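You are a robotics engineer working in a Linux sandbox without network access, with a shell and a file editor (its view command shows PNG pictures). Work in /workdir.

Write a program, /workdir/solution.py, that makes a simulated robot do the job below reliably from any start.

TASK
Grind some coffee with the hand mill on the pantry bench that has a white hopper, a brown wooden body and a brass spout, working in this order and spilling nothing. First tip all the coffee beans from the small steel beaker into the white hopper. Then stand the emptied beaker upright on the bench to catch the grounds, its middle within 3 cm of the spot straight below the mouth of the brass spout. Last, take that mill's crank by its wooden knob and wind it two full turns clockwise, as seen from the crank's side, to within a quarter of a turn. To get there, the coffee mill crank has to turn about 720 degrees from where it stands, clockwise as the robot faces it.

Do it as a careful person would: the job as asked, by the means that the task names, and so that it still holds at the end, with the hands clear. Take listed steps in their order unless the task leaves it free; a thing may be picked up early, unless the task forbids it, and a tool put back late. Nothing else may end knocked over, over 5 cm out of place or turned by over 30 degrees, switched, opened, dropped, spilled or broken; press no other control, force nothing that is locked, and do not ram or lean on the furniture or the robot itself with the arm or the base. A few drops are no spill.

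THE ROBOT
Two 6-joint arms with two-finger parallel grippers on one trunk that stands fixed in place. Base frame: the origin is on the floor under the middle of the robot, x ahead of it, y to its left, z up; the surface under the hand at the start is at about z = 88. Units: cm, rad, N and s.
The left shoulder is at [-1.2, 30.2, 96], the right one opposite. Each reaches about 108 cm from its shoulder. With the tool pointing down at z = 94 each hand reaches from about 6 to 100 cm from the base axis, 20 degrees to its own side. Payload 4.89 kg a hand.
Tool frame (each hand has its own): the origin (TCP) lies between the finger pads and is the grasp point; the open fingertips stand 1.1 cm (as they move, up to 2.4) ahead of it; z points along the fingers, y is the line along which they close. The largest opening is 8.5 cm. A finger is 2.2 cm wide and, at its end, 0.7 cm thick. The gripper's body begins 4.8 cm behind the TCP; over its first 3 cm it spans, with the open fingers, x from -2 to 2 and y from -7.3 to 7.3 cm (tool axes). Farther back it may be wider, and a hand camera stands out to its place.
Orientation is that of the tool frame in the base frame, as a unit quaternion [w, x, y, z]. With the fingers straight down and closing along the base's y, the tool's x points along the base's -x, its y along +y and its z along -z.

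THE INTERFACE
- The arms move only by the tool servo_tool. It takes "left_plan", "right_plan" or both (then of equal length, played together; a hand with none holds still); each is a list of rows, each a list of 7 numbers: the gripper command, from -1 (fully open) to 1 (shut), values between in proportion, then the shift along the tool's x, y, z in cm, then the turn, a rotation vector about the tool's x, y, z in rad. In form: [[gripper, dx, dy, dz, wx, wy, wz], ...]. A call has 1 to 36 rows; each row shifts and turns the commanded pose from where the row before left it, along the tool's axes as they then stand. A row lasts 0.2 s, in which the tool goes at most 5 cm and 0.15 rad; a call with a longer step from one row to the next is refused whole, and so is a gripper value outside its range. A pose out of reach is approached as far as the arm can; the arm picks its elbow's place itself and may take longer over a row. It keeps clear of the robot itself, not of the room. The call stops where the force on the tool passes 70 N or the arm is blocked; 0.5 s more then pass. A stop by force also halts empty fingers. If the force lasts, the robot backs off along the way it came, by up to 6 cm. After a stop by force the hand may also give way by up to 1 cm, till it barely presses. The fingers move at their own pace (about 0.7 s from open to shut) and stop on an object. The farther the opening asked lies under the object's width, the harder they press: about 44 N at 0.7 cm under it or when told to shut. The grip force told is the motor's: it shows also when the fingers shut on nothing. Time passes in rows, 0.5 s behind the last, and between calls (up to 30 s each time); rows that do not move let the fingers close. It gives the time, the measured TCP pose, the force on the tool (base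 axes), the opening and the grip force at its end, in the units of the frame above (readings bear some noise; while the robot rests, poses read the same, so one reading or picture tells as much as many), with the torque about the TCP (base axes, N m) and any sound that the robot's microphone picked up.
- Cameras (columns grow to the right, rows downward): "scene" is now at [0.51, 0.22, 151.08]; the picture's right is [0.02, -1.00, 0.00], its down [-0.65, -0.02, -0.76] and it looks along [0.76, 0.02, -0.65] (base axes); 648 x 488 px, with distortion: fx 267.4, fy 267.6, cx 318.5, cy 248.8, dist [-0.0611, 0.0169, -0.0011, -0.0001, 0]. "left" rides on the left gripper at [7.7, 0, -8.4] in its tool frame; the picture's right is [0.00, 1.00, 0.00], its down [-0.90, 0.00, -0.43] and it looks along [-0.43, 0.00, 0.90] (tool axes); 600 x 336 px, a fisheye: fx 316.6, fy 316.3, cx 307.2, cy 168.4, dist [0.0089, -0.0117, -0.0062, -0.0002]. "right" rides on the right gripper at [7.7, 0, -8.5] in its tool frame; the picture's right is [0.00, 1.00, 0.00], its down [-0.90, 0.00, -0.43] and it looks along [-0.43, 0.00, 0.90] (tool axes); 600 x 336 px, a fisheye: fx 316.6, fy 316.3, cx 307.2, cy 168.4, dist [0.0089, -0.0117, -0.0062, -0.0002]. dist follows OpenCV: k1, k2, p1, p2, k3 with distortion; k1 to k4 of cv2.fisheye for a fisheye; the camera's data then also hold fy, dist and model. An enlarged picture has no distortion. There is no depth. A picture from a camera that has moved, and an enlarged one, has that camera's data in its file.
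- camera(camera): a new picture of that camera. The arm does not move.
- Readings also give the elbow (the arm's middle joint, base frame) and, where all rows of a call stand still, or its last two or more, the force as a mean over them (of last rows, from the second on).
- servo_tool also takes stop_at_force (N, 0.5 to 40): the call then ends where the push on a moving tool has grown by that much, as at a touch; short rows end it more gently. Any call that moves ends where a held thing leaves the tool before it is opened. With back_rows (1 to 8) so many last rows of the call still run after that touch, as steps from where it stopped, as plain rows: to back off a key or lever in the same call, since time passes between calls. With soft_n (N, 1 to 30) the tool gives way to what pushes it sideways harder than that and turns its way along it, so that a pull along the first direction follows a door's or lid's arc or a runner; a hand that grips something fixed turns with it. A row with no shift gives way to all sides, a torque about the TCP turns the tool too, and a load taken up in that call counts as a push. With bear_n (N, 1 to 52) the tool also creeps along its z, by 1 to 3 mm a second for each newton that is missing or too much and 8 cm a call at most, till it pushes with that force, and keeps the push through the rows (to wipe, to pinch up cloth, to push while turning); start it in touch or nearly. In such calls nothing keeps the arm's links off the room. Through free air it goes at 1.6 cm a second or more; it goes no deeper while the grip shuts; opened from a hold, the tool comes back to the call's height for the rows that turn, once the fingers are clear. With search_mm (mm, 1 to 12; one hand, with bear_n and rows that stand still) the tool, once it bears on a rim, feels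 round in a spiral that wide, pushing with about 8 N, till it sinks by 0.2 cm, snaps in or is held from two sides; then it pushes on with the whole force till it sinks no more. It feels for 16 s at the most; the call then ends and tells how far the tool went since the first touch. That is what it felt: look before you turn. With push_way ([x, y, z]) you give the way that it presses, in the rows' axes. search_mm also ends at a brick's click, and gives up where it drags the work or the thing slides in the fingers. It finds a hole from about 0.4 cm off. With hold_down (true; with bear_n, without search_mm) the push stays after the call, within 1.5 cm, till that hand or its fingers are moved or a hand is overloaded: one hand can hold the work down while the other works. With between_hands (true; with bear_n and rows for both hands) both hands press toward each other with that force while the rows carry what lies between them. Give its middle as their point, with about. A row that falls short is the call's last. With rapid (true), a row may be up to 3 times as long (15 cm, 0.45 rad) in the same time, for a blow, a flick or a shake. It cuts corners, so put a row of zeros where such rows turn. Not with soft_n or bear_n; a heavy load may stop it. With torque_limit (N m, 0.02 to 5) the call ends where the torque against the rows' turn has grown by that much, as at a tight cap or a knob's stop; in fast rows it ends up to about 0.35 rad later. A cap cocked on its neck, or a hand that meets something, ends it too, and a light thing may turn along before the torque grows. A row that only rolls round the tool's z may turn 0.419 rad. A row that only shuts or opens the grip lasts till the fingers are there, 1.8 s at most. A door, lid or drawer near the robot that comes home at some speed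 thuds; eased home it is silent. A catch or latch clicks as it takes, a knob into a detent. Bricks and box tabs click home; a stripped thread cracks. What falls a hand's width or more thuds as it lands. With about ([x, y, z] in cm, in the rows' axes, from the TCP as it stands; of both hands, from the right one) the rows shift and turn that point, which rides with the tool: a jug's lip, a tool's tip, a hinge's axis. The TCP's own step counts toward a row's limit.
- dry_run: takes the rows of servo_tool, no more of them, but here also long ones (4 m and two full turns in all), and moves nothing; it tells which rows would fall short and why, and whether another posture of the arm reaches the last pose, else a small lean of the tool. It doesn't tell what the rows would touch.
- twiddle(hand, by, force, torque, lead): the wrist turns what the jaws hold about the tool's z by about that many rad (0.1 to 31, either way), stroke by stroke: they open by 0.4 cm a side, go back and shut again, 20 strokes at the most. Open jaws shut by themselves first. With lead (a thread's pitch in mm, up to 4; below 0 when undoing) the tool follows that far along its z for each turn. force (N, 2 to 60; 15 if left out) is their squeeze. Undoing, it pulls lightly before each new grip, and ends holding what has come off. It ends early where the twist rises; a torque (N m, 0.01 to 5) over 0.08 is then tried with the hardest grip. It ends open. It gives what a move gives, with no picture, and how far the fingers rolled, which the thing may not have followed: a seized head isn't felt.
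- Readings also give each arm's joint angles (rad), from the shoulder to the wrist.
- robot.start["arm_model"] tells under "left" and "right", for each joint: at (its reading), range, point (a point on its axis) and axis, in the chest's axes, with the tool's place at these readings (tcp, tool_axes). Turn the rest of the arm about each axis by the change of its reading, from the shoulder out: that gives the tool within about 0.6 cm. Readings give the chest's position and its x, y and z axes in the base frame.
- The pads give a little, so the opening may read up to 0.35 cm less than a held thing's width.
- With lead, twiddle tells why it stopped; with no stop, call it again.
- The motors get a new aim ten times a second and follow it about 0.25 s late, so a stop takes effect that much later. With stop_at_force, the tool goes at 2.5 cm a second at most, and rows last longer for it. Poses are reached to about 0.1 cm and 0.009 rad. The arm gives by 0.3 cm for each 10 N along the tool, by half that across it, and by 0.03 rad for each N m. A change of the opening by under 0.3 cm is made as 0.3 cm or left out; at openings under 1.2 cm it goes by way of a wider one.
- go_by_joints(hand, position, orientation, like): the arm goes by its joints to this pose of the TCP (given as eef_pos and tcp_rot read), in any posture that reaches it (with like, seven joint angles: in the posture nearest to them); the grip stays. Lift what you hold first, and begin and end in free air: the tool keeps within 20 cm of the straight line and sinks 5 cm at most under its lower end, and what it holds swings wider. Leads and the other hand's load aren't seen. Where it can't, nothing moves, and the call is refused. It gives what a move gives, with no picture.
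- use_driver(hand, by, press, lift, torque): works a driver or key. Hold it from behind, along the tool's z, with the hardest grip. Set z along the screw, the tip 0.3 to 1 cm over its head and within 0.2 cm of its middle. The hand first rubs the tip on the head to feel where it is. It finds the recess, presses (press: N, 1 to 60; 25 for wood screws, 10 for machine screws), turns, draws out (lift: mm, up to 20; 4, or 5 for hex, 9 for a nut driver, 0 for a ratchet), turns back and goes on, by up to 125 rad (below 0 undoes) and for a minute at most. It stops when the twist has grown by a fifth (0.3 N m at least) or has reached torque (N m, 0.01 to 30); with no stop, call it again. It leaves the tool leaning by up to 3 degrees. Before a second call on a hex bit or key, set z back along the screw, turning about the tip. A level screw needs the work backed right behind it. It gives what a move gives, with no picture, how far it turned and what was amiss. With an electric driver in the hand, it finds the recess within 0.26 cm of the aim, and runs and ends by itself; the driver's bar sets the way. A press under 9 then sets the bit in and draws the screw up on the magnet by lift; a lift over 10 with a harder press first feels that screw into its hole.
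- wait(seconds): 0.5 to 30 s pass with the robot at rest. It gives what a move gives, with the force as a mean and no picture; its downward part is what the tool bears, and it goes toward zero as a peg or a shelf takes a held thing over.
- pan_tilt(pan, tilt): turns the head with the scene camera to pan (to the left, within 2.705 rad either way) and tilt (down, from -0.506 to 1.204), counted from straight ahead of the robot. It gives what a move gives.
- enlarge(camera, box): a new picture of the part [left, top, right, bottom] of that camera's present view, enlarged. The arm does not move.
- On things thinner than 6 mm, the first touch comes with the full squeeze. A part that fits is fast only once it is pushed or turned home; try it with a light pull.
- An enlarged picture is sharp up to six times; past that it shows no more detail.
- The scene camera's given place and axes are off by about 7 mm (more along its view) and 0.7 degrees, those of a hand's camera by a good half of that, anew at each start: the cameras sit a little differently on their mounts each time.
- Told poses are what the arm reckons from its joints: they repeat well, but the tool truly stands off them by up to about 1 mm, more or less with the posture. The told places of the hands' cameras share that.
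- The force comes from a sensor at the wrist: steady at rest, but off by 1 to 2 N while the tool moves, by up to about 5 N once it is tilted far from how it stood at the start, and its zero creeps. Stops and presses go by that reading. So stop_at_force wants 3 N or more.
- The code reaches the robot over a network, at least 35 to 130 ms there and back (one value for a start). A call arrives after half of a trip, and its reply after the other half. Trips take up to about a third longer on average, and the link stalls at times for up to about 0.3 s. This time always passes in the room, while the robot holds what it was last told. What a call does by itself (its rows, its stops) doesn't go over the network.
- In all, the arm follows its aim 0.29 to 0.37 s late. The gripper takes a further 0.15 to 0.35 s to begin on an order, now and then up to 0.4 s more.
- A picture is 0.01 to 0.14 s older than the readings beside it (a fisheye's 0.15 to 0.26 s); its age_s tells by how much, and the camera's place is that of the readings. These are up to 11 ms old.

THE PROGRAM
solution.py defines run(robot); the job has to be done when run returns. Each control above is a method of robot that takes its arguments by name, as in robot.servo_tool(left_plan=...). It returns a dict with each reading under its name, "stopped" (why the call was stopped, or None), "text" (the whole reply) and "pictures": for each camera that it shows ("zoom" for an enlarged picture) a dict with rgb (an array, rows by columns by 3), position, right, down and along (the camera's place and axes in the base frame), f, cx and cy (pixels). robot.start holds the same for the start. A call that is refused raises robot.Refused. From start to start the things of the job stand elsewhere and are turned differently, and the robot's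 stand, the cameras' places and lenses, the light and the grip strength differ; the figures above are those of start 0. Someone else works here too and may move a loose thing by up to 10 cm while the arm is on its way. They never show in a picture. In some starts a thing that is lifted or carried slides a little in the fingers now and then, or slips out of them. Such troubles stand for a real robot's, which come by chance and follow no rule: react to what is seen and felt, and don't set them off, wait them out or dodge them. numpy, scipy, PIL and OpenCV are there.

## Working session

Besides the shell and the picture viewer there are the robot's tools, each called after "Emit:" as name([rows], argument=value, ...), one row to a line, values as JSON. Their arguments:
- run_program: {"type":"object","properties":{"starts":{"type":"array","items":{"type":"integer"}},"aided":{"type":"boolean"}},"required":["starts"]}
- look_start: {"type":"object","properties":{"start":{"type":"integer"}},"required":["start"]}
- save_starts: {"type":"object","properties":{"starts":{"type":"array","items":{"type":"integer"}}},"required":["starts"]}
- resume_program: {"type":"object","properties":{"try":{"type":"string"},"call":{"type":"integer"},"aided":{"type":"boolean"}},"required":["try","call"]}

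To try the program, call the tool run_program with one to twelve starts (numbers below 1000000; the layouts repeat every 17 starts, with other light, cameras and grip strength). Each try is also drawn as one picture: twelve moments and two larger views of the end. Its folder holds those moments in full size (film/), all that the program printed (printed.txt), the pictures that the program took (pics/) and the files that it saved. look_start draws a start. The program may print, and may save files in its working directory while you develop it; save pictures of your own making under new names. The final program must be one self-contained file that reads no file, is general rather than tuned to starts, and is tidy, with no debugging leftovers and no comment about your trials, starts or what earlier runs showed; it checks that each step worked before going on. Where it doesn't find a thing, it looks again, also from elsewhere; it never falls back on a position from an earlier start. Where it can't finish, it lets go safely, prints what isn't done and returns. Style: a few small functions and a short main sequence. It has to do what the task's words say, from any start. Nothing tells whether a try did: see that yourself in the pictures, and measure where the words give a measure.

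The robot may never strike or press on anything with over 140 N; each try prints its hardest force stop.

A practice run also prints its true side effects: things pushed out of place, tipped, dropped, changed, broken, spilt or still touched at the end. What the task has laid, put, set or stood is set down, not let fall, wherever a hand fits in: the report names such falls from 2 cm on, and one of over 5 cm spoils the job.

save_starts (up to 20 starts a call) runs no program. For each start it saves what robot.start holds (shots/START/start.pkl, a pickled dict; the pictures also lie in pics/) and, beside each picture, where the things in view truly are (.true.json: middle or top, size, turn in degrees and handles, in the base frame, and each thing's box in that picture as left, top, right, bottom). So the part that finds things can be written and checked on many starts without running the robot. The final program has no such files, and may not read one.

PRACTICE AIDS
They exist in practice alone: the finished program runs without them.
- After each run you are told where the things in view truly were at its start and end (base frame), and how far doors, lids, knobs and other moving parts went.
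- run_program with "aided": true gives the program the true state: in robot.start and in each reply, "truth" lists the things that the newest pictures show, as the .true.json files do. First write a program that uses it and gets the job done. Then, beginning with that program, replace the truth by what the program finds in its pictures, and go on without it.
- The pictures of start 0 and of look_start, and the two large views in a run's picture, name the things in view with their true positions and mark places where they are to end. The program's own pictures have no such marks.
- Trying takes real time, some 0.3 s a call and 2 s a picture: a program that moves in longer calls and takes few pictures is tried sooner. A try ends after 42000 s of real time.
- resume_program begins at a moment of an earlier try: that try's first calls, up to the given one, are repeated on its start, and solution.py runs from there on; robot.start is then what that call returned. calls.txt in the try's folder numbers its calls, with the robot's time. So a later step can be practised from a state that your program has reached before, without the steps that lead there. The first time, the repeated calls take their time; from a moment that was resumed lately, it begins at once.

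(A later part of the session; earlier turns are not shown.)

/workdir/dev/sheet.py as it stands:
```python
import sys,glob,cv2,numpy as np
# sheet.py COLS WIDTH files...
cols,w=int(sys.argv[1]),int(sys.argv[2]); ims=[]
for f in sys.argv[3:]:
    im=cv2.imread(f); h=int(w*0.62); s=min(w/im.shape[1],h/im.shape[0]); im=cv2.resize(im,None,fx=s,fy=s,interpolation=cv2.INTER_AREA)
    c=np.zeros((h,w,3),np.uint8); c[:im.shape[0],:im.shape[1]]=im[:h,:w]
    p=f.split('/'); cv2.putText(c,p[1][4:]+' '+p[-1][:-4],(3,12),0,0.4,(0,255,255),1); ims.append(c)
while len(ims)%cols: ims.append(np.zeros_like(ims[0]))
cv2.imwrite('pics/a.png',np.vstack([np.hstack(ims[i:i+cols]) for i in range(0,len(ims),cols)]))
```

Emit:
run_program(starts=[40,101,202,303,404,505,606,707,808,909,1010,1212])

```text
start 40: the program ran to its end; ended at 197 s after 91 calls; force stops 0; side effects: none; picture: runs/023_start40/film.png
truly, at the start (base frame, cm): beaker of coffee beans middle [45.5, -4.7, 92.3], turned 27.0 degrees; coffee mill middle [75.0, 4.2, 104.0], turned -90.0 degrees; coffee mill spout top [75.0, 12.7, 88.0], turned -90.0 degrees; coffee mill crank middle [64.3, 0.0, 102.2], turned to 0.0 degrees (shut 0.0, open 360.0)
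truly, at the end (base frame, cm): beaker of coffee beans middle [74.8, 12.4, 92.3], turned 53.0 degrees; coffee mill middle [75.0, 4.2, 104.0], turned -90.0 degrees; coffee mill spout top [75.0, 12.7, 88.0], turned -90.0 degrees; coffee mill crank middle [64.3, -0.4, 102.2], turned to 715.4 degrees (shut 0.0, open 360.0); burger press lever middle [81.0, 45.2, 123.0], turned to 0.0 degrees (shut 0.0, open 100.0); scale pan middle [78.0, -45.0, 113.2], slid to 0.0 (shut -0.1, open 2.1); lid middle [45.0, -30.0, 100.4], turned -90.0 degrees; lid middle [45.0, -45.0, 100.4], turned -90.0 degrees
truly, parts that move: coffee mill crank turns from 0 (shut) to 360 (open) degrees: 0 at the start, -3.6 to 715.4 on the way, 715.4 at the end; burger press lever turns from 0 (shut) to 100 (open) degrees: 0 at the start, 0 to 0 on the way, 0 at the end; burger press ram slides from 0 (shut) to 85 (open) mm: 0 at the start, 0 to 0 on the way, 0 at the end; scale pan slides from -1 (shut) to 21 (open) mm: 0 at the start, 0 to 0 on the way, 0 at the end; scale needle turns from -20 (shut) to 320 (open) degrees: 0 at the start, 0 to 0 on the way, 0 at the end

start 101: the program ran to its end; ended at 199 s after 91 calls; force stops 0; side effects: none; picture: runs/023_start101/film.png
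truly, at the start (base frame, cm): beaker of coffee beans middle [43.2, 13.7, 92.3], turned -125.0 degrees; coffee mill middle [75.0, -0.8, 104.0], turned -90.0 degrees; coffee mill spout top [75.0, 7.7, 88.0], turned -90.0 degrees; coffee mill crank middle [64.3, -5.0, 102.2], turned to 0.0 degrees (shut 0.0, open 360.0)
truly, at the end (base frame, cm): beaker of coffee beans middle [74.6, 7.9, 92.3], turned -128.0 degrees; coffee mill middle [75.0, -0.8, 104.0], turned -90.0 degrees; coffee mill spout top [75.0, 7.7, 88.0], turned -90.0 degrees; coffee mill crank middle [64.3, -5.0, 102.2], turned to 719.8 degrees (shut 0.0, open 360.0); burger press lever middle [81.0, 40.1, 123.0], turned to 0.0 degrees (shut 0.0, open 100.0); lid middle [45.0, -35.0, 100.4], turned -90.0 degrees; scale pan middle [78.0, -50.0, 113.2], slid to 0.0 (shut -0.1, open 2.1); lid middle [45.0, -50.0, 100.4], turned -90.0 degrees
truly, parts that move: coffee mill crank turns from 0 (shut) to 360 (open) degrees: 0 at the start, 0 to 719.8 on the way, 719.8 at the end; burger press lever turns from 0 (shut) to 100 (open) degrees: 0 at the start, 0 to 0 on the way, 0 at the end; burger press ram slides from 0 (shut) to 85 (open) mm: 0 at the start, 0 to 0 on the way, 0 at the end; scale pan slides from -1 (shut) to 21 (open) mm: 0 at the start, 0 to 0 on the way, 0 at the end; scale needle turns from -20 (shut) to 320 (open) degrees: 0 at the start, 0 to 0 on the way, 0 at the end

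start 202: the program ran to its end; ended at 199 s after 91 calls; force stops 0; side effects: none; picture: runs/023_start202/film.png
truly, at the start (base frame, cm): beaker of coffee beans middle [38.6, 6.1, 92.3], turned -144.0 degrees; coffee mill middle [70.0, -5.8, 104.0], turned -90.0 degrees; coffee mill spout top [70.0, 2.7, 88.0], turned -90.0 degrees; coffee mill crank middle [59.3, -10.0, 102.2], turned to 0.0 degrees (shut 0.0, open 360.0)
truly, at the end (base frame, cm): beaker of coffee beans middle [70.0, 2.6, 92.3], turned -134.0 degrees; coffee mill middle [70.0, -5.8, 104.0], turned -90.0 degrees; coffee mill spout top [70.0, 2.7, 88.0], turned -90.0 degrees; coffee mill crank middle [59.3, -10.7, 102.2], turned to 713.4 degrees (shut 0.0, open 360.0); burger press lever middle [76.0, 35.1, 123.0], turned to 0.0 degrees (shut 0.0, open 100.0); scale pan middle [73.0, -55.0, 113.2], slid to 0.0 (shut -0.1, open 2.1); lid middle [40.0, -40.0, 100.4], turned -90.0 degrees; burger press ram middle [73.0, 40.0, 104.5], slid to 0.0 (shut 0.0, open 8.5)
truly, parts that move: coffee mill crank turns from 0 (shut) to 360 (open) degrees: 0 at the start, -5.2 to 713.4 on the way, 713.4 at the end; burger press lever turns from 0 (shut) to 100 (open) degrees: 0 at the start, 0 to 0 on the way, 0 at the end; burger press ram slides from 0 (shut) to 85 (open) mm: 0 at the start, 0 to 0 on the way, 0 at the end; scale pan slides from -1 (shut) to 21 (open) mm: 0 at the start, 0 to 0 on the way, 0 at the end; scale needle turns from -20 (shut) to 320 (open) degrees: 0 at the start, 0 to 0 on the way, 0 at the end

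start 303: the program ran to its end; ended at 200 s after 91 calls; force stops 0; side effects: none; picture: runs/023_start303/film.png
truly, at the start (base frame, cm): beaker of coffee beans middle [46.0, 1.0, 92.3], turned 69.0 degrees; coffee mill middle [70.0, -5.8, 104.0], turned -90.0 degrees; coffee mill spout top [70.0, 2.7, 88.0], turned -90.0 degrees; coffee mill crank middle [59.3, -10.0, 102.2], turned to 0.0 degrees (shut 0.0, open 360.0)
truly, at the end (base frame, cm): beaker of coffee beans middle [69.3, 3.0, 92.3], turned 81.0 degrees; coffee mill middle [70.0, -5.8, 104.0], turned -90.0 degrees; coffee mill spout top [70.0, 2.7, 88.0], turned -90.0 degrees; coffee mill crank middle [59.3, -10.3, 102.2], turned to 717.0 degrees (shut 0.0, open 360.0); burger press lever middle [76.0, 35.2, 123.0], turned to 0.0 degrees (shut 0.0, open 100.0); scale pan middle [73.0, -55.0, 113.2], slid to 0.0 (shut -0.1, open 2.1); lid middle [40.0, -40.0, 100.4], turned -90.0 degrees; burger press ram middle [73.0, 40.0, 104.5], slid to 0.0 (shut 0.0, open 8.5)
truly, parts that move: coffee mill crank turns from 0 (shut) to 360 (open) degrees: 0 at the start, -3.1 to 717 on the way, 717 at the end; burger press lever turns from 0 (shut) to 100 (open) degrees: 0 at the start, 0 to 0 on the way, 0 at the end; burger press ram slides from 0 (shut) to 85 (open) mm: 0 at the start, 0 to 0 on the way, 0 at the end; scale pan slides from -1 (shut) to 21 (open) mm: 0 at the start, 0 to 0 on the way, 0 at the end; scale needle turns from -20 (shut) to 320 (open) degrees: 0 at the start, 0 to 0 on the way, 0 at the end

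start 404: the program ran to its end; ended at 208 s after 91 calls; force stops 0; side effects: none; picture: runs/023_start404/film.png
truly, at the start (base frame, cm): beaker of coffee beans middle [32.5, -12.4, 92.3], turned -148.0 degrees; coffee mill middle [70.0, -5.8, 104.0], turned -90.0 degrees; coffee mill spout top [70.0, 2.7, 88.0], turned -90.0 degrees; coffee mill crank middle [59.3, -10.0, 102.2], turned to 0.0 degrees (shut 0.0, open 360.0)
truly, at the end (base frame, cm): beaker of coffee beans middle [70.2, 2.8, 92.3], turned -115.0 degrees; coffee mill middle [70.0, -5.8, 104.0], turned -90.0 degrees; coffee mill spout top [70.0, 2.7, 88.0], turned -90.0 degrees; coffee mill crank middle [59.3, -10.4, 102.2], turned to 715.7 degrees (shut 0.0, open 360.0); burger press lever middle [76.0, 35.2, 123.0], turned to 0.0 degrees (shut 0.0, open 100.0); scale pan middle [73.0, -55.0, 113.2], slid to 0.0 (shut -0.1, open 2.1); lid middle [40.0, -40.0, 100.4], turned -90.0 degrees; burger press ram middle [73.0, 40.0, 104.5], slid to 0.0 (shut 0.0, open 8.5)
truly, parts that move: coffee mill crank turns from 0 (shut) to 360 (open) degrees: 0 at the start, -2.2 to 715.7 on the way, 715.7 at the end; burger press lever turns from 0 (shut) to 100 (open) degrees: 0 at the start, 0 to 0 on the way, 0 at the end; burger press ram slides from 0 (shut) to 85 (open) mm: 0 at the start, 0 to 0 on the way, 0 at the end; scale pan slides from -1 (shut) to 21 (open) mm: 0 at the start, 0 to 0 on the way, 0 at the end; scale needle turns from -20 (shut) to 320 (open) degrees: 0 at the start, 0 to 0 on the way, 0 at the end

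start 505: the program ran to its end; ended at 212 s after 91 calls; force stops 0; side effects: none; picture: runs/023_start505/film.png
truly, at the start (base frame, cm): beaker of coffee beans middle [36.6, -3.3, 92.3], turned 53.0 degrees; coffee mill middle [70.0, -0.8, 104.0], turned -90.0 degrees; coffee mill spout top [70.0, 7.7, 88.0], turned -90.0 degrees; coffee mill crank middle [59.3, -5.0, 102.2], turned to 0.0 degrees (shut 0.0, open 360.0)
truly, at the end (base frame, cm): beaker of coffee beans middle [70.7, 7.6, 92.3], turned 75.0 degrees; coffee mill middle [70.0, -0.8, 104.0], turned -90.0 degrees; coffee mill spout top [70.0, 7.7, 88.0], turned -90.0 degrees; coffee mill crank middle [59.3, -5.5, 102.2], turned to 715.2 degrees (shut 0.0, open 360.0); burger press lever middle [76.0, 40.2, 123.0], turned to 0.0 degrees (shut 0.0, open 100.0); scale pan middle [73.0, -50.0, 113.2], slid to 0.0 (shut -0.1, open 2.1); lid middle [40.0, -35.0, 100.4], turned -90.0 degrees; burger press ram middle [73.0, 45.0, 104.5], slid to 0.0 (shut 0.0, open 8.5); lid middle [40.0, -50.0, 100.4], turned -90.0 degrees
truly, parts that move: coffee mill crank turns from 0 (shut) to 360 (open) degrees: 0 at the start, -3.3 to 715.2 on the way, 715.2 at the end; burger press lever turns from 0 (shut) to 100 (open) degrees: 0 at the start, 0 to 0 on the way, 0 at the end; burger press ram slides from 0 (shut) to 85 (open) mm: 0 at the start, 0 to 0 on the way, 0 at the end; scale pan slides from -1 (shut) to 21 (open) mm: 0 at the start, 0 to 0 on the way, 0 at the end; scale needle turns from -20 (shut) to 320 (open) degrees: 0 at the start, 0 to 0 on the way, 0 at the end

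start 606: the program ran to its end; ended at 203 s after 91 calls; force stops 0; side effects: none; picture: runs/023_start606/film.png
truly, at the start (base frame, cm): beaker of coffee beans middle [44.2, 5.7, 92.3], turned 19.0 degrees; coffee mill middle [75.0, -0.8, 104.0], turned -90.0 degrees; coffee mill spout top [75.0, 7.7, 88.0], turned -90.0 degrees; coffee mill crank middle [64.3, -5.0, 102.2], turned to 0.0 degrees (shut 0.0, open 360.0)
truly, at the end (base frame, cm): beaker of coffee beans middle [75.0, 7.9, 92.3], turned 37.0 degrees; coffee mill middle [75.0, -0.8, 104.0], turned -90.0 degrees; coffee mill spout top [75.0, 7.7, 88.0], turned -90.0 degrees; coffee mill crank middle [64.3, -4.9, 102.2], turned to 720.7 degrees (shut 0.0, open 360.0); burger press lever middle [81.0, 40.2, 123.0], turned to 0.0 degrees (shut 0.0, open 100.0); lid middle [45.0, -35.0, 100.4], turned -90.0 degrees; scale pan middle [78.0, -50.0, 113.2], slid to 0.0 (shut -0.1, open 2.1); lid middle [45.0, -50.0, 100.4], turned -90.0 degrees
truly, parts that move: coffee mill crank turns from 0 (shut) to 360 (open) degrees: 0 at the start, 0 to 720.7 on the way, 720.7 at the end; burger press lever turns from 0 (shut) to 100 (open) degrees: 0 at the start, 0 to 0 on the way, 0 at the end; burger press ram slides from 0 (shut) to 85 (open) mm: 0 at the start, 0 to 0 on the way, 0 at the end; scale pan slides from -1 (shut) to 21 (open) mm: 0 at the start, 0 to 0 on the way, 0 at the end; scale needle turns from -20 (shut) to 320 (open) degrees: 0 at the start, 0 to 0 on the way, 0 at the end

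start 707: the program ran to its end; ended at 299 s after 137 calls; force stops 0; side effects: none; picture: runs/023_start707/film.png
truly, at the start (base frame, cm): beaker of coffee beans middle [30.2, 5.8, 92.3], turned 149.0 degrees; coffee mill middle [60.0, -5.8, 104.0], turned -90.0 degrees; coffee mill spout top [60.0, 2.7, 88.0], turned -90.0 degrees; coffee mill crank middle [49.3, -10.0, 102.2], turned to 0.0 degrees (shut 0.0, open 360.0); burger press lever middle [66.0, 35.2, 123.0], turned to 0.0 degrees (shut 0.0, open 100.0)
truly, at the end (base frame, cm): beaker of coffee beans middle [59.9, 2.5, 92.3], turned 145.0 degrees; coffee mill middle [60.0, -5.8, 104.0], turned -90.0 degrees; coffee mill spout top [60.0, 2.7, 88.0], turned -90.0 degrees; coffee mill crank middle [49.3, -10.3, 102.2], turned to 716.6 degrees (shut 0.0, open 360.0); burger press lever middle [66.0, 35.2, 123.0], turned to 0.0 degrees (shut 0.0, open 100.0); scale pan middle [63.0, -55.0, 113.2], slid to 0.0 (shut -0.1, open 2.1); burger press ram middle [63.0, 40.0, 104.5], slid to 0.0 (shut 0.0, open 8.5)
truly, parts that move: coffee mill crank turns from 0 (shut) to 360 (open) degrees: 0 at the start, -2.5 to 716.6 on the way, 716.6 at the end; burger press lever turns from 0 (shut) to 100 (open) degrees: 0 at the start, 0 to 0 on the way, 0 at the end; scale pan slides from -1 (shut) to 21 (open) mm: 0 at the start, 0 to 0 on the way, 0 at the end; burger press ram slides from 0 (shut) to 85 (open) mm: 0 at the start, 0 to 0 on the way, 0 at the end; scale needle turns from -20 (shut) to 320 (open) degrees: 0 at the start, 0 to 0 on the way, 0 at the end
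Trying again: the left hand lost its hold
Trying again: the left hand lost its hold

start 808: the program ran to its end; ended at 203 s after 91 calls; force stops 0; side effects: none; picture: runs/023_start808/film.png
truly, at the start (base frame, cm): beaker of coffee beans middle [43.0, -2.2, 92.3], turned 35.0 degrees; coffee mill middle [70.0, 4.2, 104.0], turned -90.0 degrees; coffee mill spout top [70.0, 12.7, 88.0], turned -90.0 degrees; coffee mill crank middle [59.3, 0.0, 102.2], turned to 0.0 degrees (shut 0.0, open 360.0)
truly, at the end (base frame, cm): beaker of coffee beans middle [70.4, 12.7, 92.3], turned 53.0 degrees; coffee mill middle [70.0, 4.2, 104.0], turned -90.0 degrees; coffee mill spout top [70.0, 12.7, 88.0], turned -90.0 degrees; coffee mill crank middle [59.3, -0.6, 102.2], turned to 714.0 degrees (shut 0.0, open 360.0); burger press lever middle [76.0, 45.2, 123.0], turned to 0.0 degrees (shut 0.0, open 100.0); scale pan middle [73.0, -45.0, 113.2], slid to 0.0 (shut -0.1, open 2.1); lid middle [40.0, -30.0, 100.4], turned -90.0 degrees; lid middle [40.0, -45.0, 100.4], turned -90.0 degrees; burger press ram middle [73.0, 50.0, 104.5], slid to 0.0 (shut 0.0, open 8.5)
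truly, parts that move: coffee mill crank turns from 0 (shut) to 360 (open) degrees: 0 at the start, -1.4 to 714 on the way, 714 at the end; burger press lever turns from 0 (shut) to 100 (open) degrees: 0 at the start, 0 to 0 on the way, 0 at the end; burger press ram slides from 0 (shut) to 85 (open) mm: 0 at the start, 0 to 0 on the way, 0 at the end; scale pan slides from -1 (shut) to 21 (open) mm: 0 at the start, 0 to 0 on the way, 0 at the end; scale needle turns from -20 (shut) to 320 (open) degrees: 0 at the start, 0 to 0 on the way, 0 at the end

start 909: the program ran to its end; ended at 207 s after 91 calls; force stops 0; side effects: none; picture: runs/023_start909/film.png
truly, at the start (base frame, cm): beaker of coffee beans middle [60.1, 20.3, 92.3], turned 22.0 degrees; coffee mill middle [80.0, -0.8, 104.0], turned -90.0 degrees; coffee mill spout top [80.0, 7.7, 88.0], turned -90.0 degrees; coffee mill crank middle [69.3, -5.0, 102.2], turned to 0.0 degrees (shut 0.0, open 360.0)
truly, at the end (base frame, cm): beaker of coffee beans middle [80.2, 7.3, 92.3], turned 4.0 degrees; coffee mill middle [80.0, -0.8, 104.0], turned -90.0 degrees; coffee mill spout top [80.0, 7.7, 88.0], turned -90.0 degrees; coffee mill crank middle [69.3, -5.4, 102.2], turned to 715.8 degrees (shut 0.0, open 360.0); burger press lever middle [86.0, 40.2, 123.0], turned to 0.0 degrees (shut 0.0, open 100.0); lid middle [50.0, -35.0, 100.4], turned -90.0 degrees; lid middle [50.0, -50.0, 100.4], turned -90.0 degrees; scale pan middle [83.0, -50.0, 113.2], slid to 0.0 (shut -0.1, open 2.1)
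truly, parts that move: coffee mill crank turns from 0 (shut) to 360 (open) degrees: 0 at the start, -4.7 to 715.8 on the way, 715.8 at the end; burger press lever turns from 0 (shut) to 100 (open) degrees: 0 at the start, 0 to 0 on the way, 0 at the end; burger press ram slides from 0 (shut) to 85 (open) mm: 0 at the start, 0 to 0 on the way, 0 at the end; scale pan slides from -1 (shut) to 21 (open) mm: 0 at the start, 0 to 0 on the way, 0 at the end; scale needle turns from -20 (shut) to 320 (open) degrees: 0 at the start, 0 to 0 on the way, 0 at the end

start 1010: the program ran to its end; ended at 207 s after 91 calls; force stops 0; side effects: none; picture: runs/023_start1010/film.png
truly, at the start (base frame, cm): beaker of coffee beans middle [38.3, -7.1, 92.3], turned -114.0 degrees; coffee mill middle [70.0, -5.8, 104.0], turned -90.0 degrees; coffee mill spout top [70.0, 2.7, 88.0], turned -90.0 degrees; coffee mill crank middle [59.3, -10.0, 102.2], turned to 0.0 degrees (shut 0.0, open 360.0)
truly, at the end (base frame, cm): beaker of coffee beans middle [69.6, 2.9, 92.3], turned -90.0 degrees; coffee mill middle [70.0, -5.8, 104.0], turned -90.0 degrees; coffee mill spout top [70.0, 2.7, 88.0], turned -90.0 degrees; coffee mill crank middle [59.3, -10.4, 102.2], turned to 715.4 degrees (shut 0.0, open 360.0); burger press lever middle [76.0, 35.2, 123.0], turned to 0.0 degrees (shut 0.0, open 100.0); scale pan middle [73.0, -55.0, 113.2], slid to 0.0 (shut -0.1, open 2.1); lid middle [40.0, -40.0, 100.4], turned -90.0 degrees; burger press ram middle [73.0, 40.0, 104.5], slid to 0.0 (shut 0.0, open 8.5)
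truly, parts that move: coffee mill crank turns from 0 (shut) to 360 (open) degrees: 0 at the start, -0.7 to 715.4 on the way, 715.4 at the end; burger press lever turns from 0 (shut) to 100 (open) degrees: 0 at the start, 0 to 0 on the way, 0 at the end; burger press ram slides from 0 (shut) to 85 (open) mm: 0 at the start, 0 to 0 on the way, 0 at the end; scale pan slides from -1 (shut) to 21 (open) mm: 0 at the start, 0 to 0 on the way, 0 at the end; scale needle turns from -20 (shut) to 320 (open) degrees: 0 at the start, 0 to 0 on the way, 0 at the end

start 1212: the program ran to its end; ended at 212 s after 91 calls; force stops 0; side effects: none; picture: runs/023_start1212/film.png
truly, at the start (base frame, cm): beaker of coffee beans middle [51.6, 14.2, 92.3], turned -72.0 degrees; coffee mill middle [80.0, 4.2, 104.0], turned -90.0 degrees; coffee mill spout top [80.0, 12.7, 88.0], turned -90.0 degrees; coffee mill crank middle [69.3, 0.0, 102.2], turned to 0.0 degrees (shut 0.0, open 360.0)
truly, at the end (base frame, cm): beaker of coffee beans middle [80.6, 12.5, 92.3], turned -76.0 degrees; coffee mill middle [80.0, 4.2, 104.0], turned -90.0 degrees; coffee mill spout top [80.0, 12.7, 88.0], turned -90.0 degrees; coffee mill crank middle [69.3, 0.2, 102.2], turned to 721.9 degrees (shut 0.0, open 360.0); lid middle [50.0, -30.0, 100.4], turned -90.0 degrees; burger press lever middle [86.0, 45.1, 123.0], turned to 0.0 degrees (shut 0.0, open 100.0); lid middle [50.0, -45.0, 100.4], turned -90.0 degrees; scale pan middle [83.0, -45.0, 113.2], slid to 0.0 (shut -0.1, open 2.1)
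truly, parts that move: coffee mill crank turns from 0 (shut) to 360 (open) degrees: 0 at the start, 0 to 721.9 on the way, 721.9 at the end; burger press lever turns from 0 (shut) to 100 (open) degrees: 0 at the start, 0 to 0 on the way, 0 at the end; burger press ram slides from 0 (shut) to 85 (open) mm: 0 at the start, 0 to 0 on the way, 0 at the end; scale pan slides from -1 (shut) to 21 (open) mm: 0 at the start, 0 to 0 on the way, 0 at the end; scale needle turns from -20 (shut) to 320 (open) degrees: 0 at the start, 0 to 0 on the way, 0 at the end
```

```bash
cd /workdir && cat > dev/ends.sh <<'EOF'
#!/bin/bash
F=""; for r in runs/$1_*; do F="$F $(ls $r/pics/*_left.png | sed -n 10p) $(ls $r/pics/*_zoom.png | tail -1)"; done
python dev/sheet.py 4 340 $F
EOF
chmod +x dev/ends.sh; dev/ends.sh 023; cp solution.py dev/main_v5.py
```

```text
(no output)
```

View /workdir/pics/a.png

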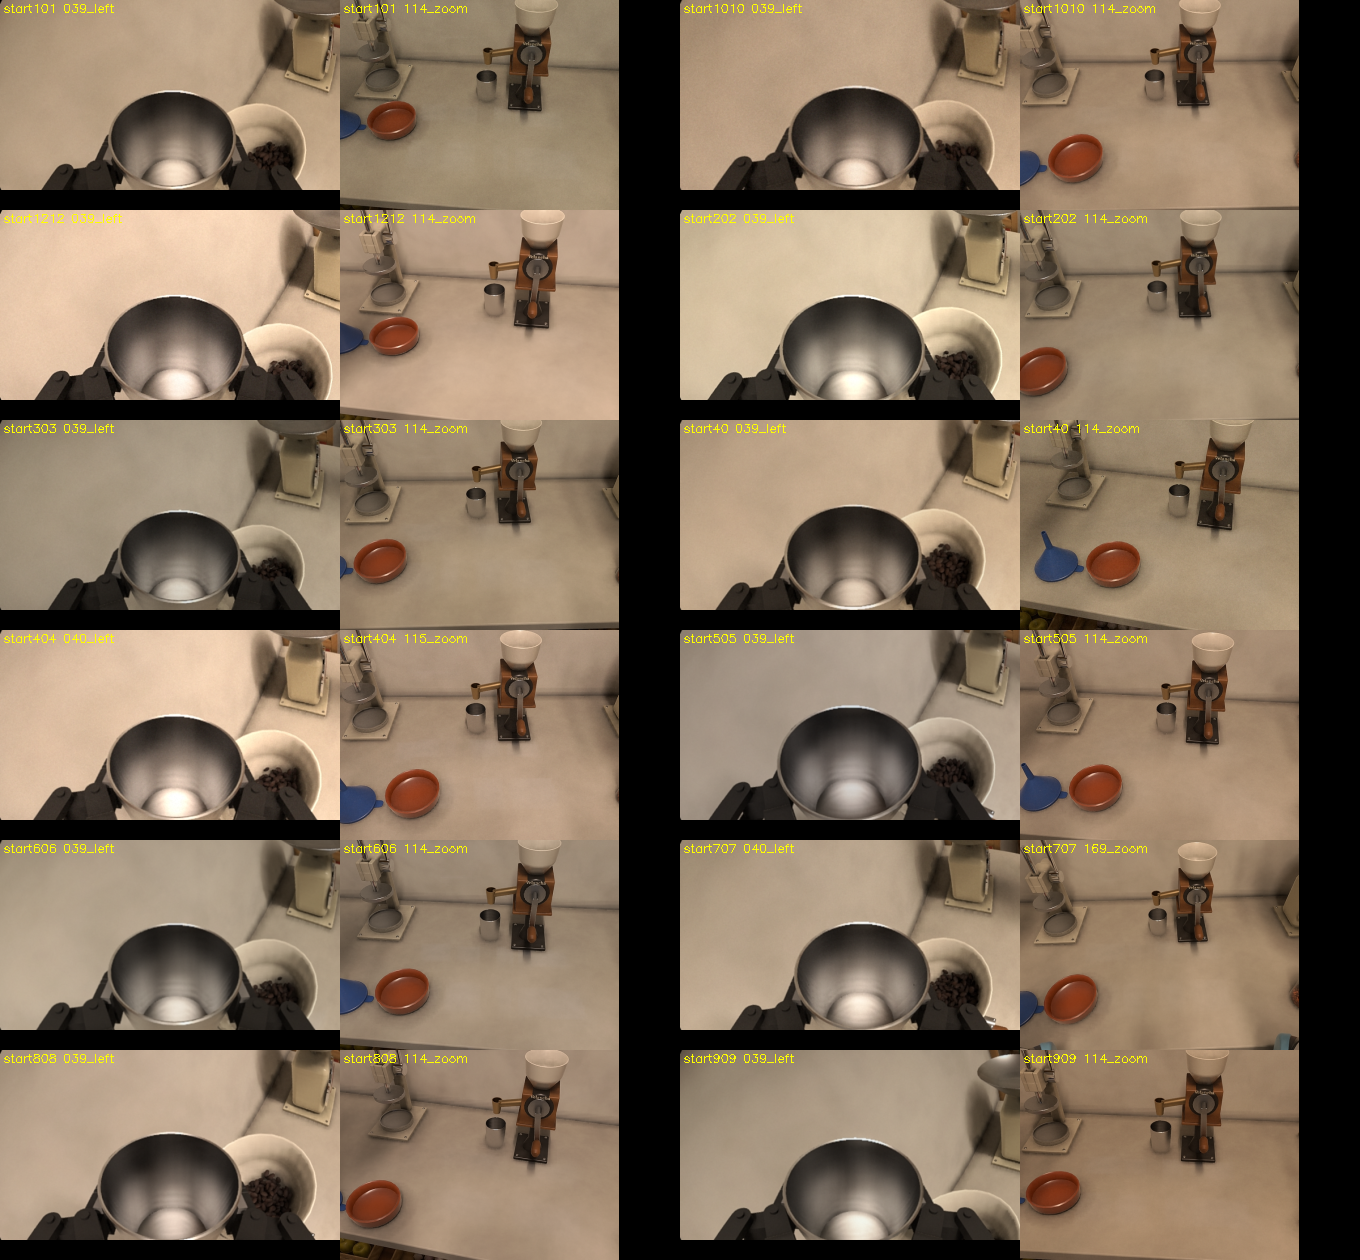

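Emit:
run_program(starts=[34,35,36,37,38,5001,12343,54315,99998,250000,500000,987659])

```text
start 34: the program ran to its end; ended at 959 s after 389 calls; force stops 0; side effects: none; picture: runs/024_start34/film.png
truly, at the start (base frame, cm): beaker of coffee beans middle [30.6, 12.5, 92.3], turned -118.0 degrees; coffee mill middle [65.0, -10.8, 104.0], turned -90.0 degrees; coffee mill spout top [65.0, -2.3, 88.0], turned -90.0 degrees; coffee mill crank middle [54.3, -15.0, 102.2], turned to 0.0 degrees (shut 0.0, open 360.0); burger press lever middle [71.0, 30.2, 123.0], turned to 0.0 degrees (shut 0.0, open 100.0)
truly, at the end (base frame, cm): beaker of coffee beans middle [64.5, -2.3, 92.3], turned -136.0 degrees; coffee mill middle [65.0, -10.8, 104.0], turned -90.0 degrees; coffee mill spout top [65.0, -2.3, 88.0], turned -90.0 degrees; coffee mill crank middle [54.3, -15.5, 102.2], turned to 715.3 degrees (shut 0.0, open 360.0); burger press lever middle [71.0, 30.2, 123.0], turned to 0.0 degrees (shut 0.0, open 100.0); burger press ram middle [68.0, 35.0, 104.5], slid to 0.0 (shut 0.0, open 8.5); scale pan middle [68.0, -60.0, 113.2], slid to 0.0 (shut -0.1, open 2.1); lid middle [35.0, -45.0, 100.4], turned -90.0 degrees
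truly, parts that move: coffee mill crank turns from 0 (shut) to 360 (open) degrees: 0 at the start, -2 to 715.3 on the way, 715.3 at the end; burger press lever turns from 0 (shut) to 100 (open) degrees: 0 at the start, 0 to 0 on the way, 0 at the end; burger press ram slides from 0 (shut) to 85 (open) mm: 0 at the start, 0 to 0 on the way, 0 at the end; scale pan slides from -1 (shut) to 21 (open) mm: 0 at the start, 0 to 0 on the way, 0 at the end; scale needle turns from -20 (shut) to 320 (open) degrees: 0 at the start, 0 to 0 on the way, 0 at the end
Trying again: the beaker shows elsewhere at each look
Trying again: the beaker shows elsewhere at each look
Trying again: the beaker shows elsewhere at each look
Trying again: the beaker shows elsewhere at each look
Trying again: the beaker shows elsewhere at each look
Trying again: the beaker shows elsewhere at each look
Trying again: the beaker shows elsewhere at each look
Trying again: the beaker shows elsewhere at each look
Trying again: the beaker shows elsewhere at each look
Trying again: the beaker shows elsewhere at each look
Trying again: the beaker shows elsewhere at each look
Trying again: the beaker shows elsewhere at each look
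Trying again: the beaker shows elsewhere at each look

start 35: the program ran to its end; ended at 204 s after 91 calls; force stops 0; side effects: none; picture: runs/024_start35/film.png
truly, at the start (base frame, cm): beaker of coffee beans middle [47.8, 27.0, 92.3], turned -36.0 degrees; coffee mill middle [75.0, -0.8, 104.0], turned -90.0 degrees; coffee mill spout top [75.0, 7.7, 88.0], turned -90.0 degrees; coffee mill crank middle [64.3, -5.0, 102.2], turned to 0.0 degrees (shut 0.0, open 360.0)
truly, at the end (base frame, cm): beaker of coffee beans middle [75.4, 7.4, 92.3], turned -78.0 degrees; coffee mill middle [75.0, -0.8, 104.0], turned -90.0 degrees; coffee mill spout top [75.0, 7.7, 88.0], turned -90.0 degrees; coffee mill crank middle [64.3, -5.4, 102.2], turned to 715.6 degrees (shut 0.0, open 360.0); burger press lever middle [81.0, 40.2, 123.0], turned to 0.0 degrees (shut 0.0, open 100.0); lid middle [45.0, -35.0, 100.4], turned -90.0 degrees; scale pan middle [78.0, -50.0, 113.2], slid to 0.0 (shut -0.1, open 2.1); lid middle [45.0, -50.0, 100.4], turned -90.0 degrees
truly, parts that move: coffee mill crank turns from 0 (shut) to 360 (open) degrees: 0 at the start, -3.9 to 715.6 on the way, 715.6 at the end; burger press lever turns from 0 (shut) to 100 (open) degrees: 0 at the start, 0 to 0 on the way, 0 at the end; burger press ram slides from 0 (shut) to 85 (open) mm: 0 at the start, 0 to 0 on the way, 0 at the end; scale pan slides from -1 (shut) to 21 (open) mm: 0 at the start, 0 to 0 on the way, 0 at the end; scale needle turns from -20 (shut) to 320 (open) degrees: 0 at the start, 0 to 0 on the way, 0 at the end

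start 36: the program ran to its end; ended at 329 s after 148 calls; force stops 0; side effects: none; picture: runs/024_start36/film.png
truly, at the start (base frame, cm): beaker of coffee beans middle [41.7, 9.5, 92.3], turned -89.0 degrees; coffee mill middle [80.0, -0.8, 104.0], turned -90.0 degrees; coffee mill spout top [80.0, 7.7, 88.0], turned -90.0 degrees; coffee mill crank middle [69.3, -5.0, 102.2], turned to 0.0 degrees (shut 0.0, open 360.0)
truly, at the end (base frame, cm): beaker of coffee beans middle [79.3, 8.2, 92.3], turned -153.0 degrees; coffee mill middle [80.0, -0.8, 104.0], turned -90.0 degrees; coffee mill spout top [80.0, 7.7, 88.0], turned -90.0 degrees; coffee mill crank middle [69.3, -5.4, 102.2], turned to 715.6 degrees (shut 0.0, open 360.0); burger press lever middle [86.0, 40.1, 123.0], turned to 0.0 degrees (shut 0.0, open 100.0); lid middle [50.0, -35.0, 100.4], turned -90.0 degrees; lid middle [50.0, -50.0, 100.4], turned -90.0 degrees; scale pan middle [83.0, -50.0, 113.2], slid to 0.0 (shut -0.1, open 2.1)
truly, parts that move: coffee mill crank turns from 0 (shut) to 360 (open) degrees: 0 at the start, -3.8 to 715.6 on the way, 715.6 at the end; burger press lever turns from 0 (shut) to 100 (open) degrees: 0 at the start, 0 to 0 on the way, 0 at the end; burger press ram slides from 0 (shut) to 85 (open) mm: 0 at the start, 0 to 0 on the way, 0 at the end; scale pan slides from -1 (shut) to 21 (open) mm: 0 at the start, 0 to 0 on the way, 0 at the end; scale needle turns from -20 (shut) to 320 (open) degrees: 0 at the start, 0 to 0 on the way, 0 at the end
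Trying again: the left hand lost its hold

start 37: the program ran to its end; ended at 209 s after 91 calls; force stops 0; side effects: none; picture: runs/024_start37/film.png
truly, at the start (base frame, cm): beaker of coffee beans middle [56.2, 7.1, 92.3], turned -138.0 degrees; coffee mill middle [80.0, -5.8, 104.0], turned -90.0 degrees; coffee mill spout top [80.0, 2.7, 88.0], turned -90.0 degrees; coffee mill crank middle [69.3, -10.0, 102.2], turned to 0.0 degrees (shut 0.0, open 360.0)
truly, at the end (base frame, cm): beaker of coffee beans middle [79.6, 3.1, 92.3], turned -131.0 degrees; coffee mill middle [80.0, -5.8, 104.0], turned -90.0 degrees; coffee mill spout top [80.0, 2.7, 88.0], turned -90.0 degrees; coffee mill crank middle [69.3, -10.6, 102.2], turned to 714.0 degrees (shut 0.0, open 360.0); burger press lever middle [86.0, 35.2, 123.0], turned to 0.0 degrees (shut 0.0, open 100.0); lid middle [50.0, -40.0, 100.4], turned -90.0 degrees
truly, parts that move: coffee mill crank turns from 0 (shut) to 360 (open) degrees: 0 at the start, -2.2 to 714 on the way, 714 at the end; burger press lever turns from 0 (shut) to 100 (open) degrees: 0 at the start, 0 to 0 on the way, 0 at the end; burger press ram slides from 0 (shut) to 85 (open) mm: 0 at the start, 0 to 0 on the way, 0 at the end; scale pan slides from -1 (shut) to 21 (open) mm: 0 at the start, 0 to 0 on the way, 0 at the end; scale needle turns from -20 (shut) to 320 (open) degrees: 0 at the start, 0 to 0 on the way, 0 at the end

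start 38: the program ran to its end; ended at 202 s after 91 calls; force stops 0; side effects: none; picture: runs/024_start38/film.png
truly, at the start (base frame, cm): beaker of coffee beans middle [45.0, 7.0, 92.3], turned 94.0 degrees; coffee mill middle [75.0, 4.2, 104.0], turned -90.0 degrees; coffee mill spout top [75.0, 12.7, 88.0], turned -90.0 degrees; coffee mill crank middle [64.3, 0.0, 102.2], turned to 0.0 degrees (shut 0.0, open 360.0)
truly, at the end (base frame, cm): beaker of coffee beans middle [74.9, 12.6, 92.3], turned 114.0 degrees; coffee mill middle [75.0, 4.2, 104.0], turned -90.0 degrees; coffee mill spout top [75.0, 12.7, 88.0], turned -90.0 degrees; coffee mill crank middle [64.3, -0.4, 102.2], turned to 715.4 degrees (shut 0.0, open 360.0); burger press lever middle [81.0, 45.2, 123.0], turned to 0.0 degrees (shut 0.0, open 100.0); scale pan middle [78.0, -45.0, 113.2], slid to 0.0 (shut -0.1, open 2.1); lid middle [45.0, -30.0, 100.4], turned -90.0 degrees; lid middle [45.0, -45.0, 100.4], turned -90.0 degrees
truly, parts that move: coffee mill crank turns from 0 (shut) to 360 (open) degrees: 0 at the start, 0 to 715.4 on the way, 715.4 at the end; burger press lever turns from 0 (shut) to 100 (open) degrees: 0 at the start, 0 to 0 on the way, 0 at the end; burger press ram slides from 0 (shut) to 85 (open) mm: 0 at the start, 0 to 0 on the way, 0 at the end; scale pan slides from -1 (shut) to 21 (open) mm: 0 at the start, 0 to 0 on the way, 0 at the end; scale needle turns from -20 (shut) to 320 (open) degrees: 0 at the start, 0 to 0 on the way, 0 at the end

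start 5001: the program ran to its end; ended at 202 s after 91 calls; force stops 0; side effects: none; picture: runs/024_start5001/film.png
truly, at the start (base frame, cm): beaker of coffee beans middle [56.2, 7.1, 92.3], turned -138.0 degrees; coffee mill middle [80.0, -5.8, 104.0], turned -90.0 degrees; coffee mill spout top [80.0, 2.7, 88.0], turned -90.0 degrees; coffee mill crank middle [69.3, -10.0, 102.2], turned to 0.0 degrees (shut 0.0, open 360.0)
truly, at the end (base frame, cm): beaker of coffee beans middle [79.9, 2.7, 92.3], turned -131.0 degrees; coffee mill middle [80.0, -5.8, 104.0], turned -90.0 degrees; coffee mill spout top [80.0, 2.7, 88.0], turned -90.0 degrees; coffee mill crank middle [69.3, -10.3, 102.2], turned to 716.5 degrees (shut 0.0, open 360.0); burger press lever middle [86.0, 35.2, 123.0], turned to 0.0 degrees (shut 0.0, open 100.0); lid middle [50.0, -40.0, 100.4], turned -90.0 degrees
truly, parts that move: coffee mill crank turns from 0 (shut) to 360 (open) degrees: 0 at the start, -1.3 to 716.5 on the way, 716.5 at the end; burger press lever turns from 0 (shut) to 100 (open) degrees: 0 at the start, 0 to 0 on the way, 0 at the end; burger press ram slides from 0 (shut) to 85 (open) mm: 0 at the start, 0 to 0 on the way, 0 at the end; scale pan slides from -1 (shut) to 21 (open) mm: 0 at the start, 0 to 0 on the way, 0 at the end; scale needle turns from -20 (shut) to 320 (open) degrees: 0 at the start, 0 to 0 on the way, 0 at the end

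start 12343: the program ran to its end; ended at 209 s after 91 calls; force stops 0; side effects: none; picture: runs/024_start12343/film.png
truly, at the start (base frame, cm): beaker of coffee beans middle [47.8, 27.0, 92.3], turned -36.0 degrees; coffee mill middle [75.0, -0.8, 104.0], turned -90.0 degrees; coffee mill spout top [75.0, 7.7, 88.0], turned -90.0 degrees; coffee mill crank middle [64.3, -5.0, 102.2], turned to 0.0 degrees (shut 0.0, open 360.0)
truly, at the end (base frame, cm): beaker of coffee beans middle [75.0, 7.9, 92.3], turned -73.0 degrees; coffee mill middle [75.0, -0.8, 104.0], turned -90.0 degrees; coffee mill spout top [75.0, 7.7, 88.0], turned -90.0 degrees; coffee mill crank middle [64.3, -5.4, 102.2], turned to 715.7 degrees (shut 0.0, open 360.0); burger press lever middle [81.0, 40.2, 123.0], turned to 0.0 degrees (shut 0.0, open 100.0); lid middle [45.0, -35.0, 100.4], turned -90.0 degrees; scale pan middle [78.0, -50.0, 113.2], slid to 0.0 (shut -0.1, open 2.1); lid middle [45.0, -50.0, 100.4], turned -90.0 degrees
truly, parts that move: coffee mill crank turns from 0 (shut) to 360 (open) degrees: 0 at the start, -0.7 to 715.7 on the way, 715.7 at the end; burger press lever turns from 0 (shut) to 100 (open) degrees: 0 at the start, 0 to 0 on the way, 0 at the end; burger press ram slides from 0 (shut) to 85 (open) mm: 0 at the start, 0 to 0 on the way, 0 at the end; scale pan slides from -1 (shut) to 21 (open) mm: 0 at the start, 0 to 0 on the way, 0 at the end; scale needle turns from -20 (shut) to 320 (open) degrees: 0 at the start, 0 to 0 on the way, 0 at the end

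start 54315: the program ran to its end; ended at 221 s after 97 calls; force stops 0; side effects: none; picture: runs/024_start54315/film.png
truly, at the start (base frame, cm): beaker of coffee beans middle [30.6, 12.5, 92.3], turned -119.0 degrees; coffee mill middle [65.0, -10.8, 104.0], turned -90.0 degrees; coffee mill spout top [65.0, -2.3, 88.0], turned -90.0 degrees; coffee mill crank middle [54.3, -15.0, 102.2], turned to 0.0 degrees (shut 0.0, open 360.0)
truly, at the end (base frame, cm): beaker of coffee beans middle [64.0, -1.6, 92.3], turned -138.0 degrees; coffee mill middle [65.0, -10.8, 104.0], turned -90.0 degrees; coffee mill spout top [65.0, -2.3, 88.0], turned -90.0 degrees; coffee mill crank middle [54.3, -15.7, 102.2], turned to 713.0 degrees (shut 0.0, open 360.0); burger press lever middle [71.0, 30.1, 123.0], turned to 0.0 degrees (shut 0.0, open 100.0); burger press ram middle [68.0, 35.0, 104.5], slid to 0.0 (shut 0.0, open 8.5); scale pan middle [68.0, -60.0, 113.2], slid to 0.0 (shut -0.1, open 2.1); lid middle [35.0, -45.0, 100.4], turned -90.0 degrees
truly, parts that move: coffee mill crank turns from 0 (shut) to 360 (open) degrees: 0 at the start, -4.4 to 713 on the way, 713 at the end; burger press lever turns from 0 (shut) to 100 (open) degrees: 0 at the start, 0 to 0 on the way, 0 at the end; burger press ram slides from 0 (shut) to 85 (open) mm: 0 at the start, 0 to 0 on the way, 0 at the end; scale pan slides from -1 (shut) to 21 (open) mm: 0 at the start, 0 to 0 on the way, 0 at the end; scale needle turns from -20 (shut) to 320 (open) degrees: 0 at the start, 0 to 0 on the way, 0 at the end

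start 99998: the program ran to its end; ended at 199 s after 91 calls; force stops 0; side effects: none; picture: runs/024_start99998/film.png
truly, at the start (base frame, cm): beaker of coffee beans middle [45.0, 7.0, 92.3], turned 94.0 degrees; coffee mill middle [75.0, 4.2, 104.0], turned -90.0 degrees; coffee mill spout top [75.0, 12.7, 88.0], turned -90.0 degrees; coffee mill crank middle [64.3, 0.0, 102.2], turned to 0.0 degrees (shut 0.0, open 360.0)
truly, at the end (base frame, cm): beaker of coffee beans middle [74.7, 12.9, 92.3], turned 113.0 degrees; coffee mill middle [75.0, 4.2, 104.0], turned -90.0 degrees; coffee mill spout top [75.0, 12.7, 88.0], turned -90.0 degrees; coffee mill crank middle [64.3, -0.5, 102.2], turned to 715.1 degrees (shut 0.0, open 360.0); burger press lever middle [81.0, 45.2, 123.0], turned to 0.0 degrees (shut 0.0, open 100.0); scale pan middle [78.0, -45.0, 113.2], slid to 0.0 (shut -0.1, open 2.1); lid middle [45.0, -30.0, 100.4], turned -90.0 degrees; lid middle [45.0, -45.0, 100.4], turned -90.0 degrees
truly, parts that move: coffee mill crank turns from 0 (shut) to 360 (open) degrees: 0 at the start, -3.4 to 715.1 on the way, 715.1 at the end; burger press lever turns from 0 (shut) to 100 (open) degrees: 0 at the start, 0 to 0 on the way, 0 at the end; burger press ram slides from 0 (shut) to 85 (open) mm: 0 at the start, 0 to 0 on the way, 0 at the end; scale pan slides from -1 (shut) to 21 (open) mm: 0 at the start, 0 to 0 on the way, 0 at the end; scale needle turns from -20 (shut) to 320 (open) degrees: 0 at the start, 0 to 0 on the way, 0 at the end

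start 250000: the program ran to its end; ended at 595 s after 286 calls; force stops 0; side effects: none; picture: runs/024_start250000/film.png
truly, at the start (base frame, cm): beaker of coffee beans middle [38.6, 6.1, 92.3], turned -144.0 degrees; coffee mill middle [70.0, -5.8, 104.0], turned -90.0 degrees; coffee mill spout top [70.0, 2.7, 88.0], turned -90.0 degrees; coffee mill crank middle [59.3, -10.0, 102.2], turned to 0.0 degrees (shut 0.0, open 360.0)
truly, at the end (base frame, cm): beaker of coffee beans middle [69.1, 3.3, 92.3], turned -142.0 degrees; coffee mill middle [70.0, -5.8, 104.0], turned -90.0 degrees; coffee mill spout top [70.0, 2.7, 88.0], turned -90.0 degrees; coffee mill crank middle [59.3, -10.5, 102.2], turned to 714.4 degrees (shut 0.0, open 360.0); burger press lever middle [76.0, 35.2, 123.0], turned to 0.0 degrees (shut 0.0, open 100.0); scale pan middle [73.0, -55.0, 113.2], slid to 0.0 (shut -0.1, open 2.1); lid middle [40.0, -40.0, 100.4], turned -90.0 degrees; burger press ram middle [73.0, 40.0, 104.5], slid to 0.0 (shut 0.0, open 8.5)
truly, parts that move: coffee mill crank turns from 0 (shut) to 360 (open) degrees: 0 at the start, -3.3 to 714.4 on the way, 714.4 at the end; burger press lever turns from 0 (shut) to 100 (open) degrees: 0 at the start, 0 to 0 on the way, 0 at the end; burger press ram slides from 0 (shut) to 85 (open) mm: 0 at the start, 0 to 0 on the way, 0 at the end; scale pan slides from -1 (shut) to 21 (open) mm: 0 at the start, 0 to 0 on the way, 0 at the end; scale needle turns from -20 (shut) to 320 (open) degrees: 0 at the start, 0 to 0 on the way, 0 at the end
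Trying again: the beaker isn't between the fingers
Trying again: the beaker isn't between the fingers
Trying again: the beaker isn't between the fingers
Trying again: the beaker isn't between the fingers
Trying again: the beaker isn't between the fingers
Trying again: the beaker isn't between the fingers
Trying again: the beaker isn't between the fingers
Trying again: the beaker isn't between the fingers
Trying again: the beaker isn't between the fingers
Trying again: the beaker isn't between the fingers
Trying again: the beaker isn't between the fingers
Trying again: the beaker isn't between the fingers
Trying again: the beaker isn't between the fingers

start 500000: the program ran to its end; ended at 377 s after 165 calls; force stops 0; side effects: none; picture: runs/024_start500000/film.png
truly, at the start (base frame, cm): beaker of coffee beans middle [32.5, -12.4, 92.3], turned -148.0 degrees; coffee mill middle [70.0, -5.8, 104.0], turned -90.0 degrees; coffee mill spout top [70.0, 2.7, 88.0], turned -90.0 degrees; coffee mill crank middle [59.3, -10.0, 102.2], turned to 0.0 degrees (shut 0.0, open 360.0)
truly, at the end (base frame, cm): beaker of coffee beans middle [69.9, 2.8, 92.3], turned 149.0 degrees; coffee mill middle [70.0, -5.8, 104.0], turned -90.0 degrees; coffee mill spout top [70.0, 2.7, 88.0], turned -90.0 degrees; coffee mill crank middle [59.3, -10.5, 102.2], turned to 715.3 degrees (shut 0.0, open 360.0); burger press lever middle [76.0, 35.1, 123.0], turned to 0.0 degrees (shut 0.0, open 100.0); scale pan middle [73.0, -55.0, 113.2], slid to 0.0 (shut -0.1, open 2.1); lid middle [40.0, -40.0, 100.4], turned -90.0 degrees; burger press ram middle [73.0, 40.0, 104.5], slid to 0.0 (shut 0.0, open 8.5)
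truly, parts that move: coffee mill crank turns from 0 (shut) to 360 (open) degrees: 0 at the start, -2.2 to 715.3 on the way, 715.3 at the end; burger press lever turns from 0 (shut) to 100 (open) degrees: 0 at the start, 0 to 0 on the way, 0 at the end; burger press ram slides from 0 (shut) to 85 (open) mm: 0 at the start, 0 to 0 on the way, 0 at the end; scale pan slides from -1 (shut) to 21 (open) mm: 0 at the start, 0 to 0 on the way, 0 at the end; scale needle turns from -20 (shut) to 320 (open) degrees: 0 at the start, 0 to 0 on the way, 0 at the end
Trying again: the left hand lost its hold
Trying again: the left hand lost its hold

start 987659: the program ran to its end; ended at 223 s after 108 calls; force stops 0; side effects: none; picture: runs/024_start987659/film.png
truly, at the start (base frame, cm): beaker of coffee beans middle [30.2, 5.8, 92.3], turned 149.0 degrees; coffee mill middle [60.0, -5.8, 104.0], turned -90.0 degrees; coffee mill spout top [60.0, 2.7, 88.0], turned -90.0 degrees; coffee mill crank middle [49.3, -10.0, 102.2], turned to 0.0 degrees (shut 0.0, open 360.0); burger press lever middle [66.0, 35.2, 123.0], turned to 0.0 degrees (shut 0.0, open 100.0)
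truly, at the end (base frame, cm): beaker of coffee beans middle [58.4, 3.6, 92.3], turned 143.0 degrees; coffee mill middle [60.0, -5.8, 104.0], turned -90.0 degrees; coffee mill spout top [60.0, 2.7, 88.0], turned -90.0 degrees; coffee mill crank middle [49.3, -10.4, 102.2], turned to 715.9 degrees (shut 0.0, open 360.0); burger press lever middle [66.0, 35.2, 123.0], turned to 0.0 degrees (shut 0.0, open 100.0); scale pan middle [63.0, -55.0, 113.2], slid to 0.0 (shut -0.1, open 2.1); burger press ram middle [63.0, 40.0, 104.5], slid to 0.0 (shut 0.0, open 8.5)
truly, parts that move: coffee mill crank turns from 0 (shut) to 360 (open) degrees: 0 at the start, -1.2 to 715.9 on the way, 715.9 at the end; burger press lever turns from 0 (shut) to 100 (open) degrees: 0 at the start, 0 to 0 on the way, 0 at the end; scale pan slides from -1 (shut) to 21 (open) mm: 0 at the start, 0 to 0 on the way, 0 at the end; burger press ram slides from 0 (shut) to 85 (open) mm: 0 at the start, 0 to 0 on the way, 0 at the end; scale needle turns from -20 (shut) to 320 (open) degrees: 0 at the start, 0 to 0 on the way, 0 at the end
Trying again: the left hand lost its hold
```

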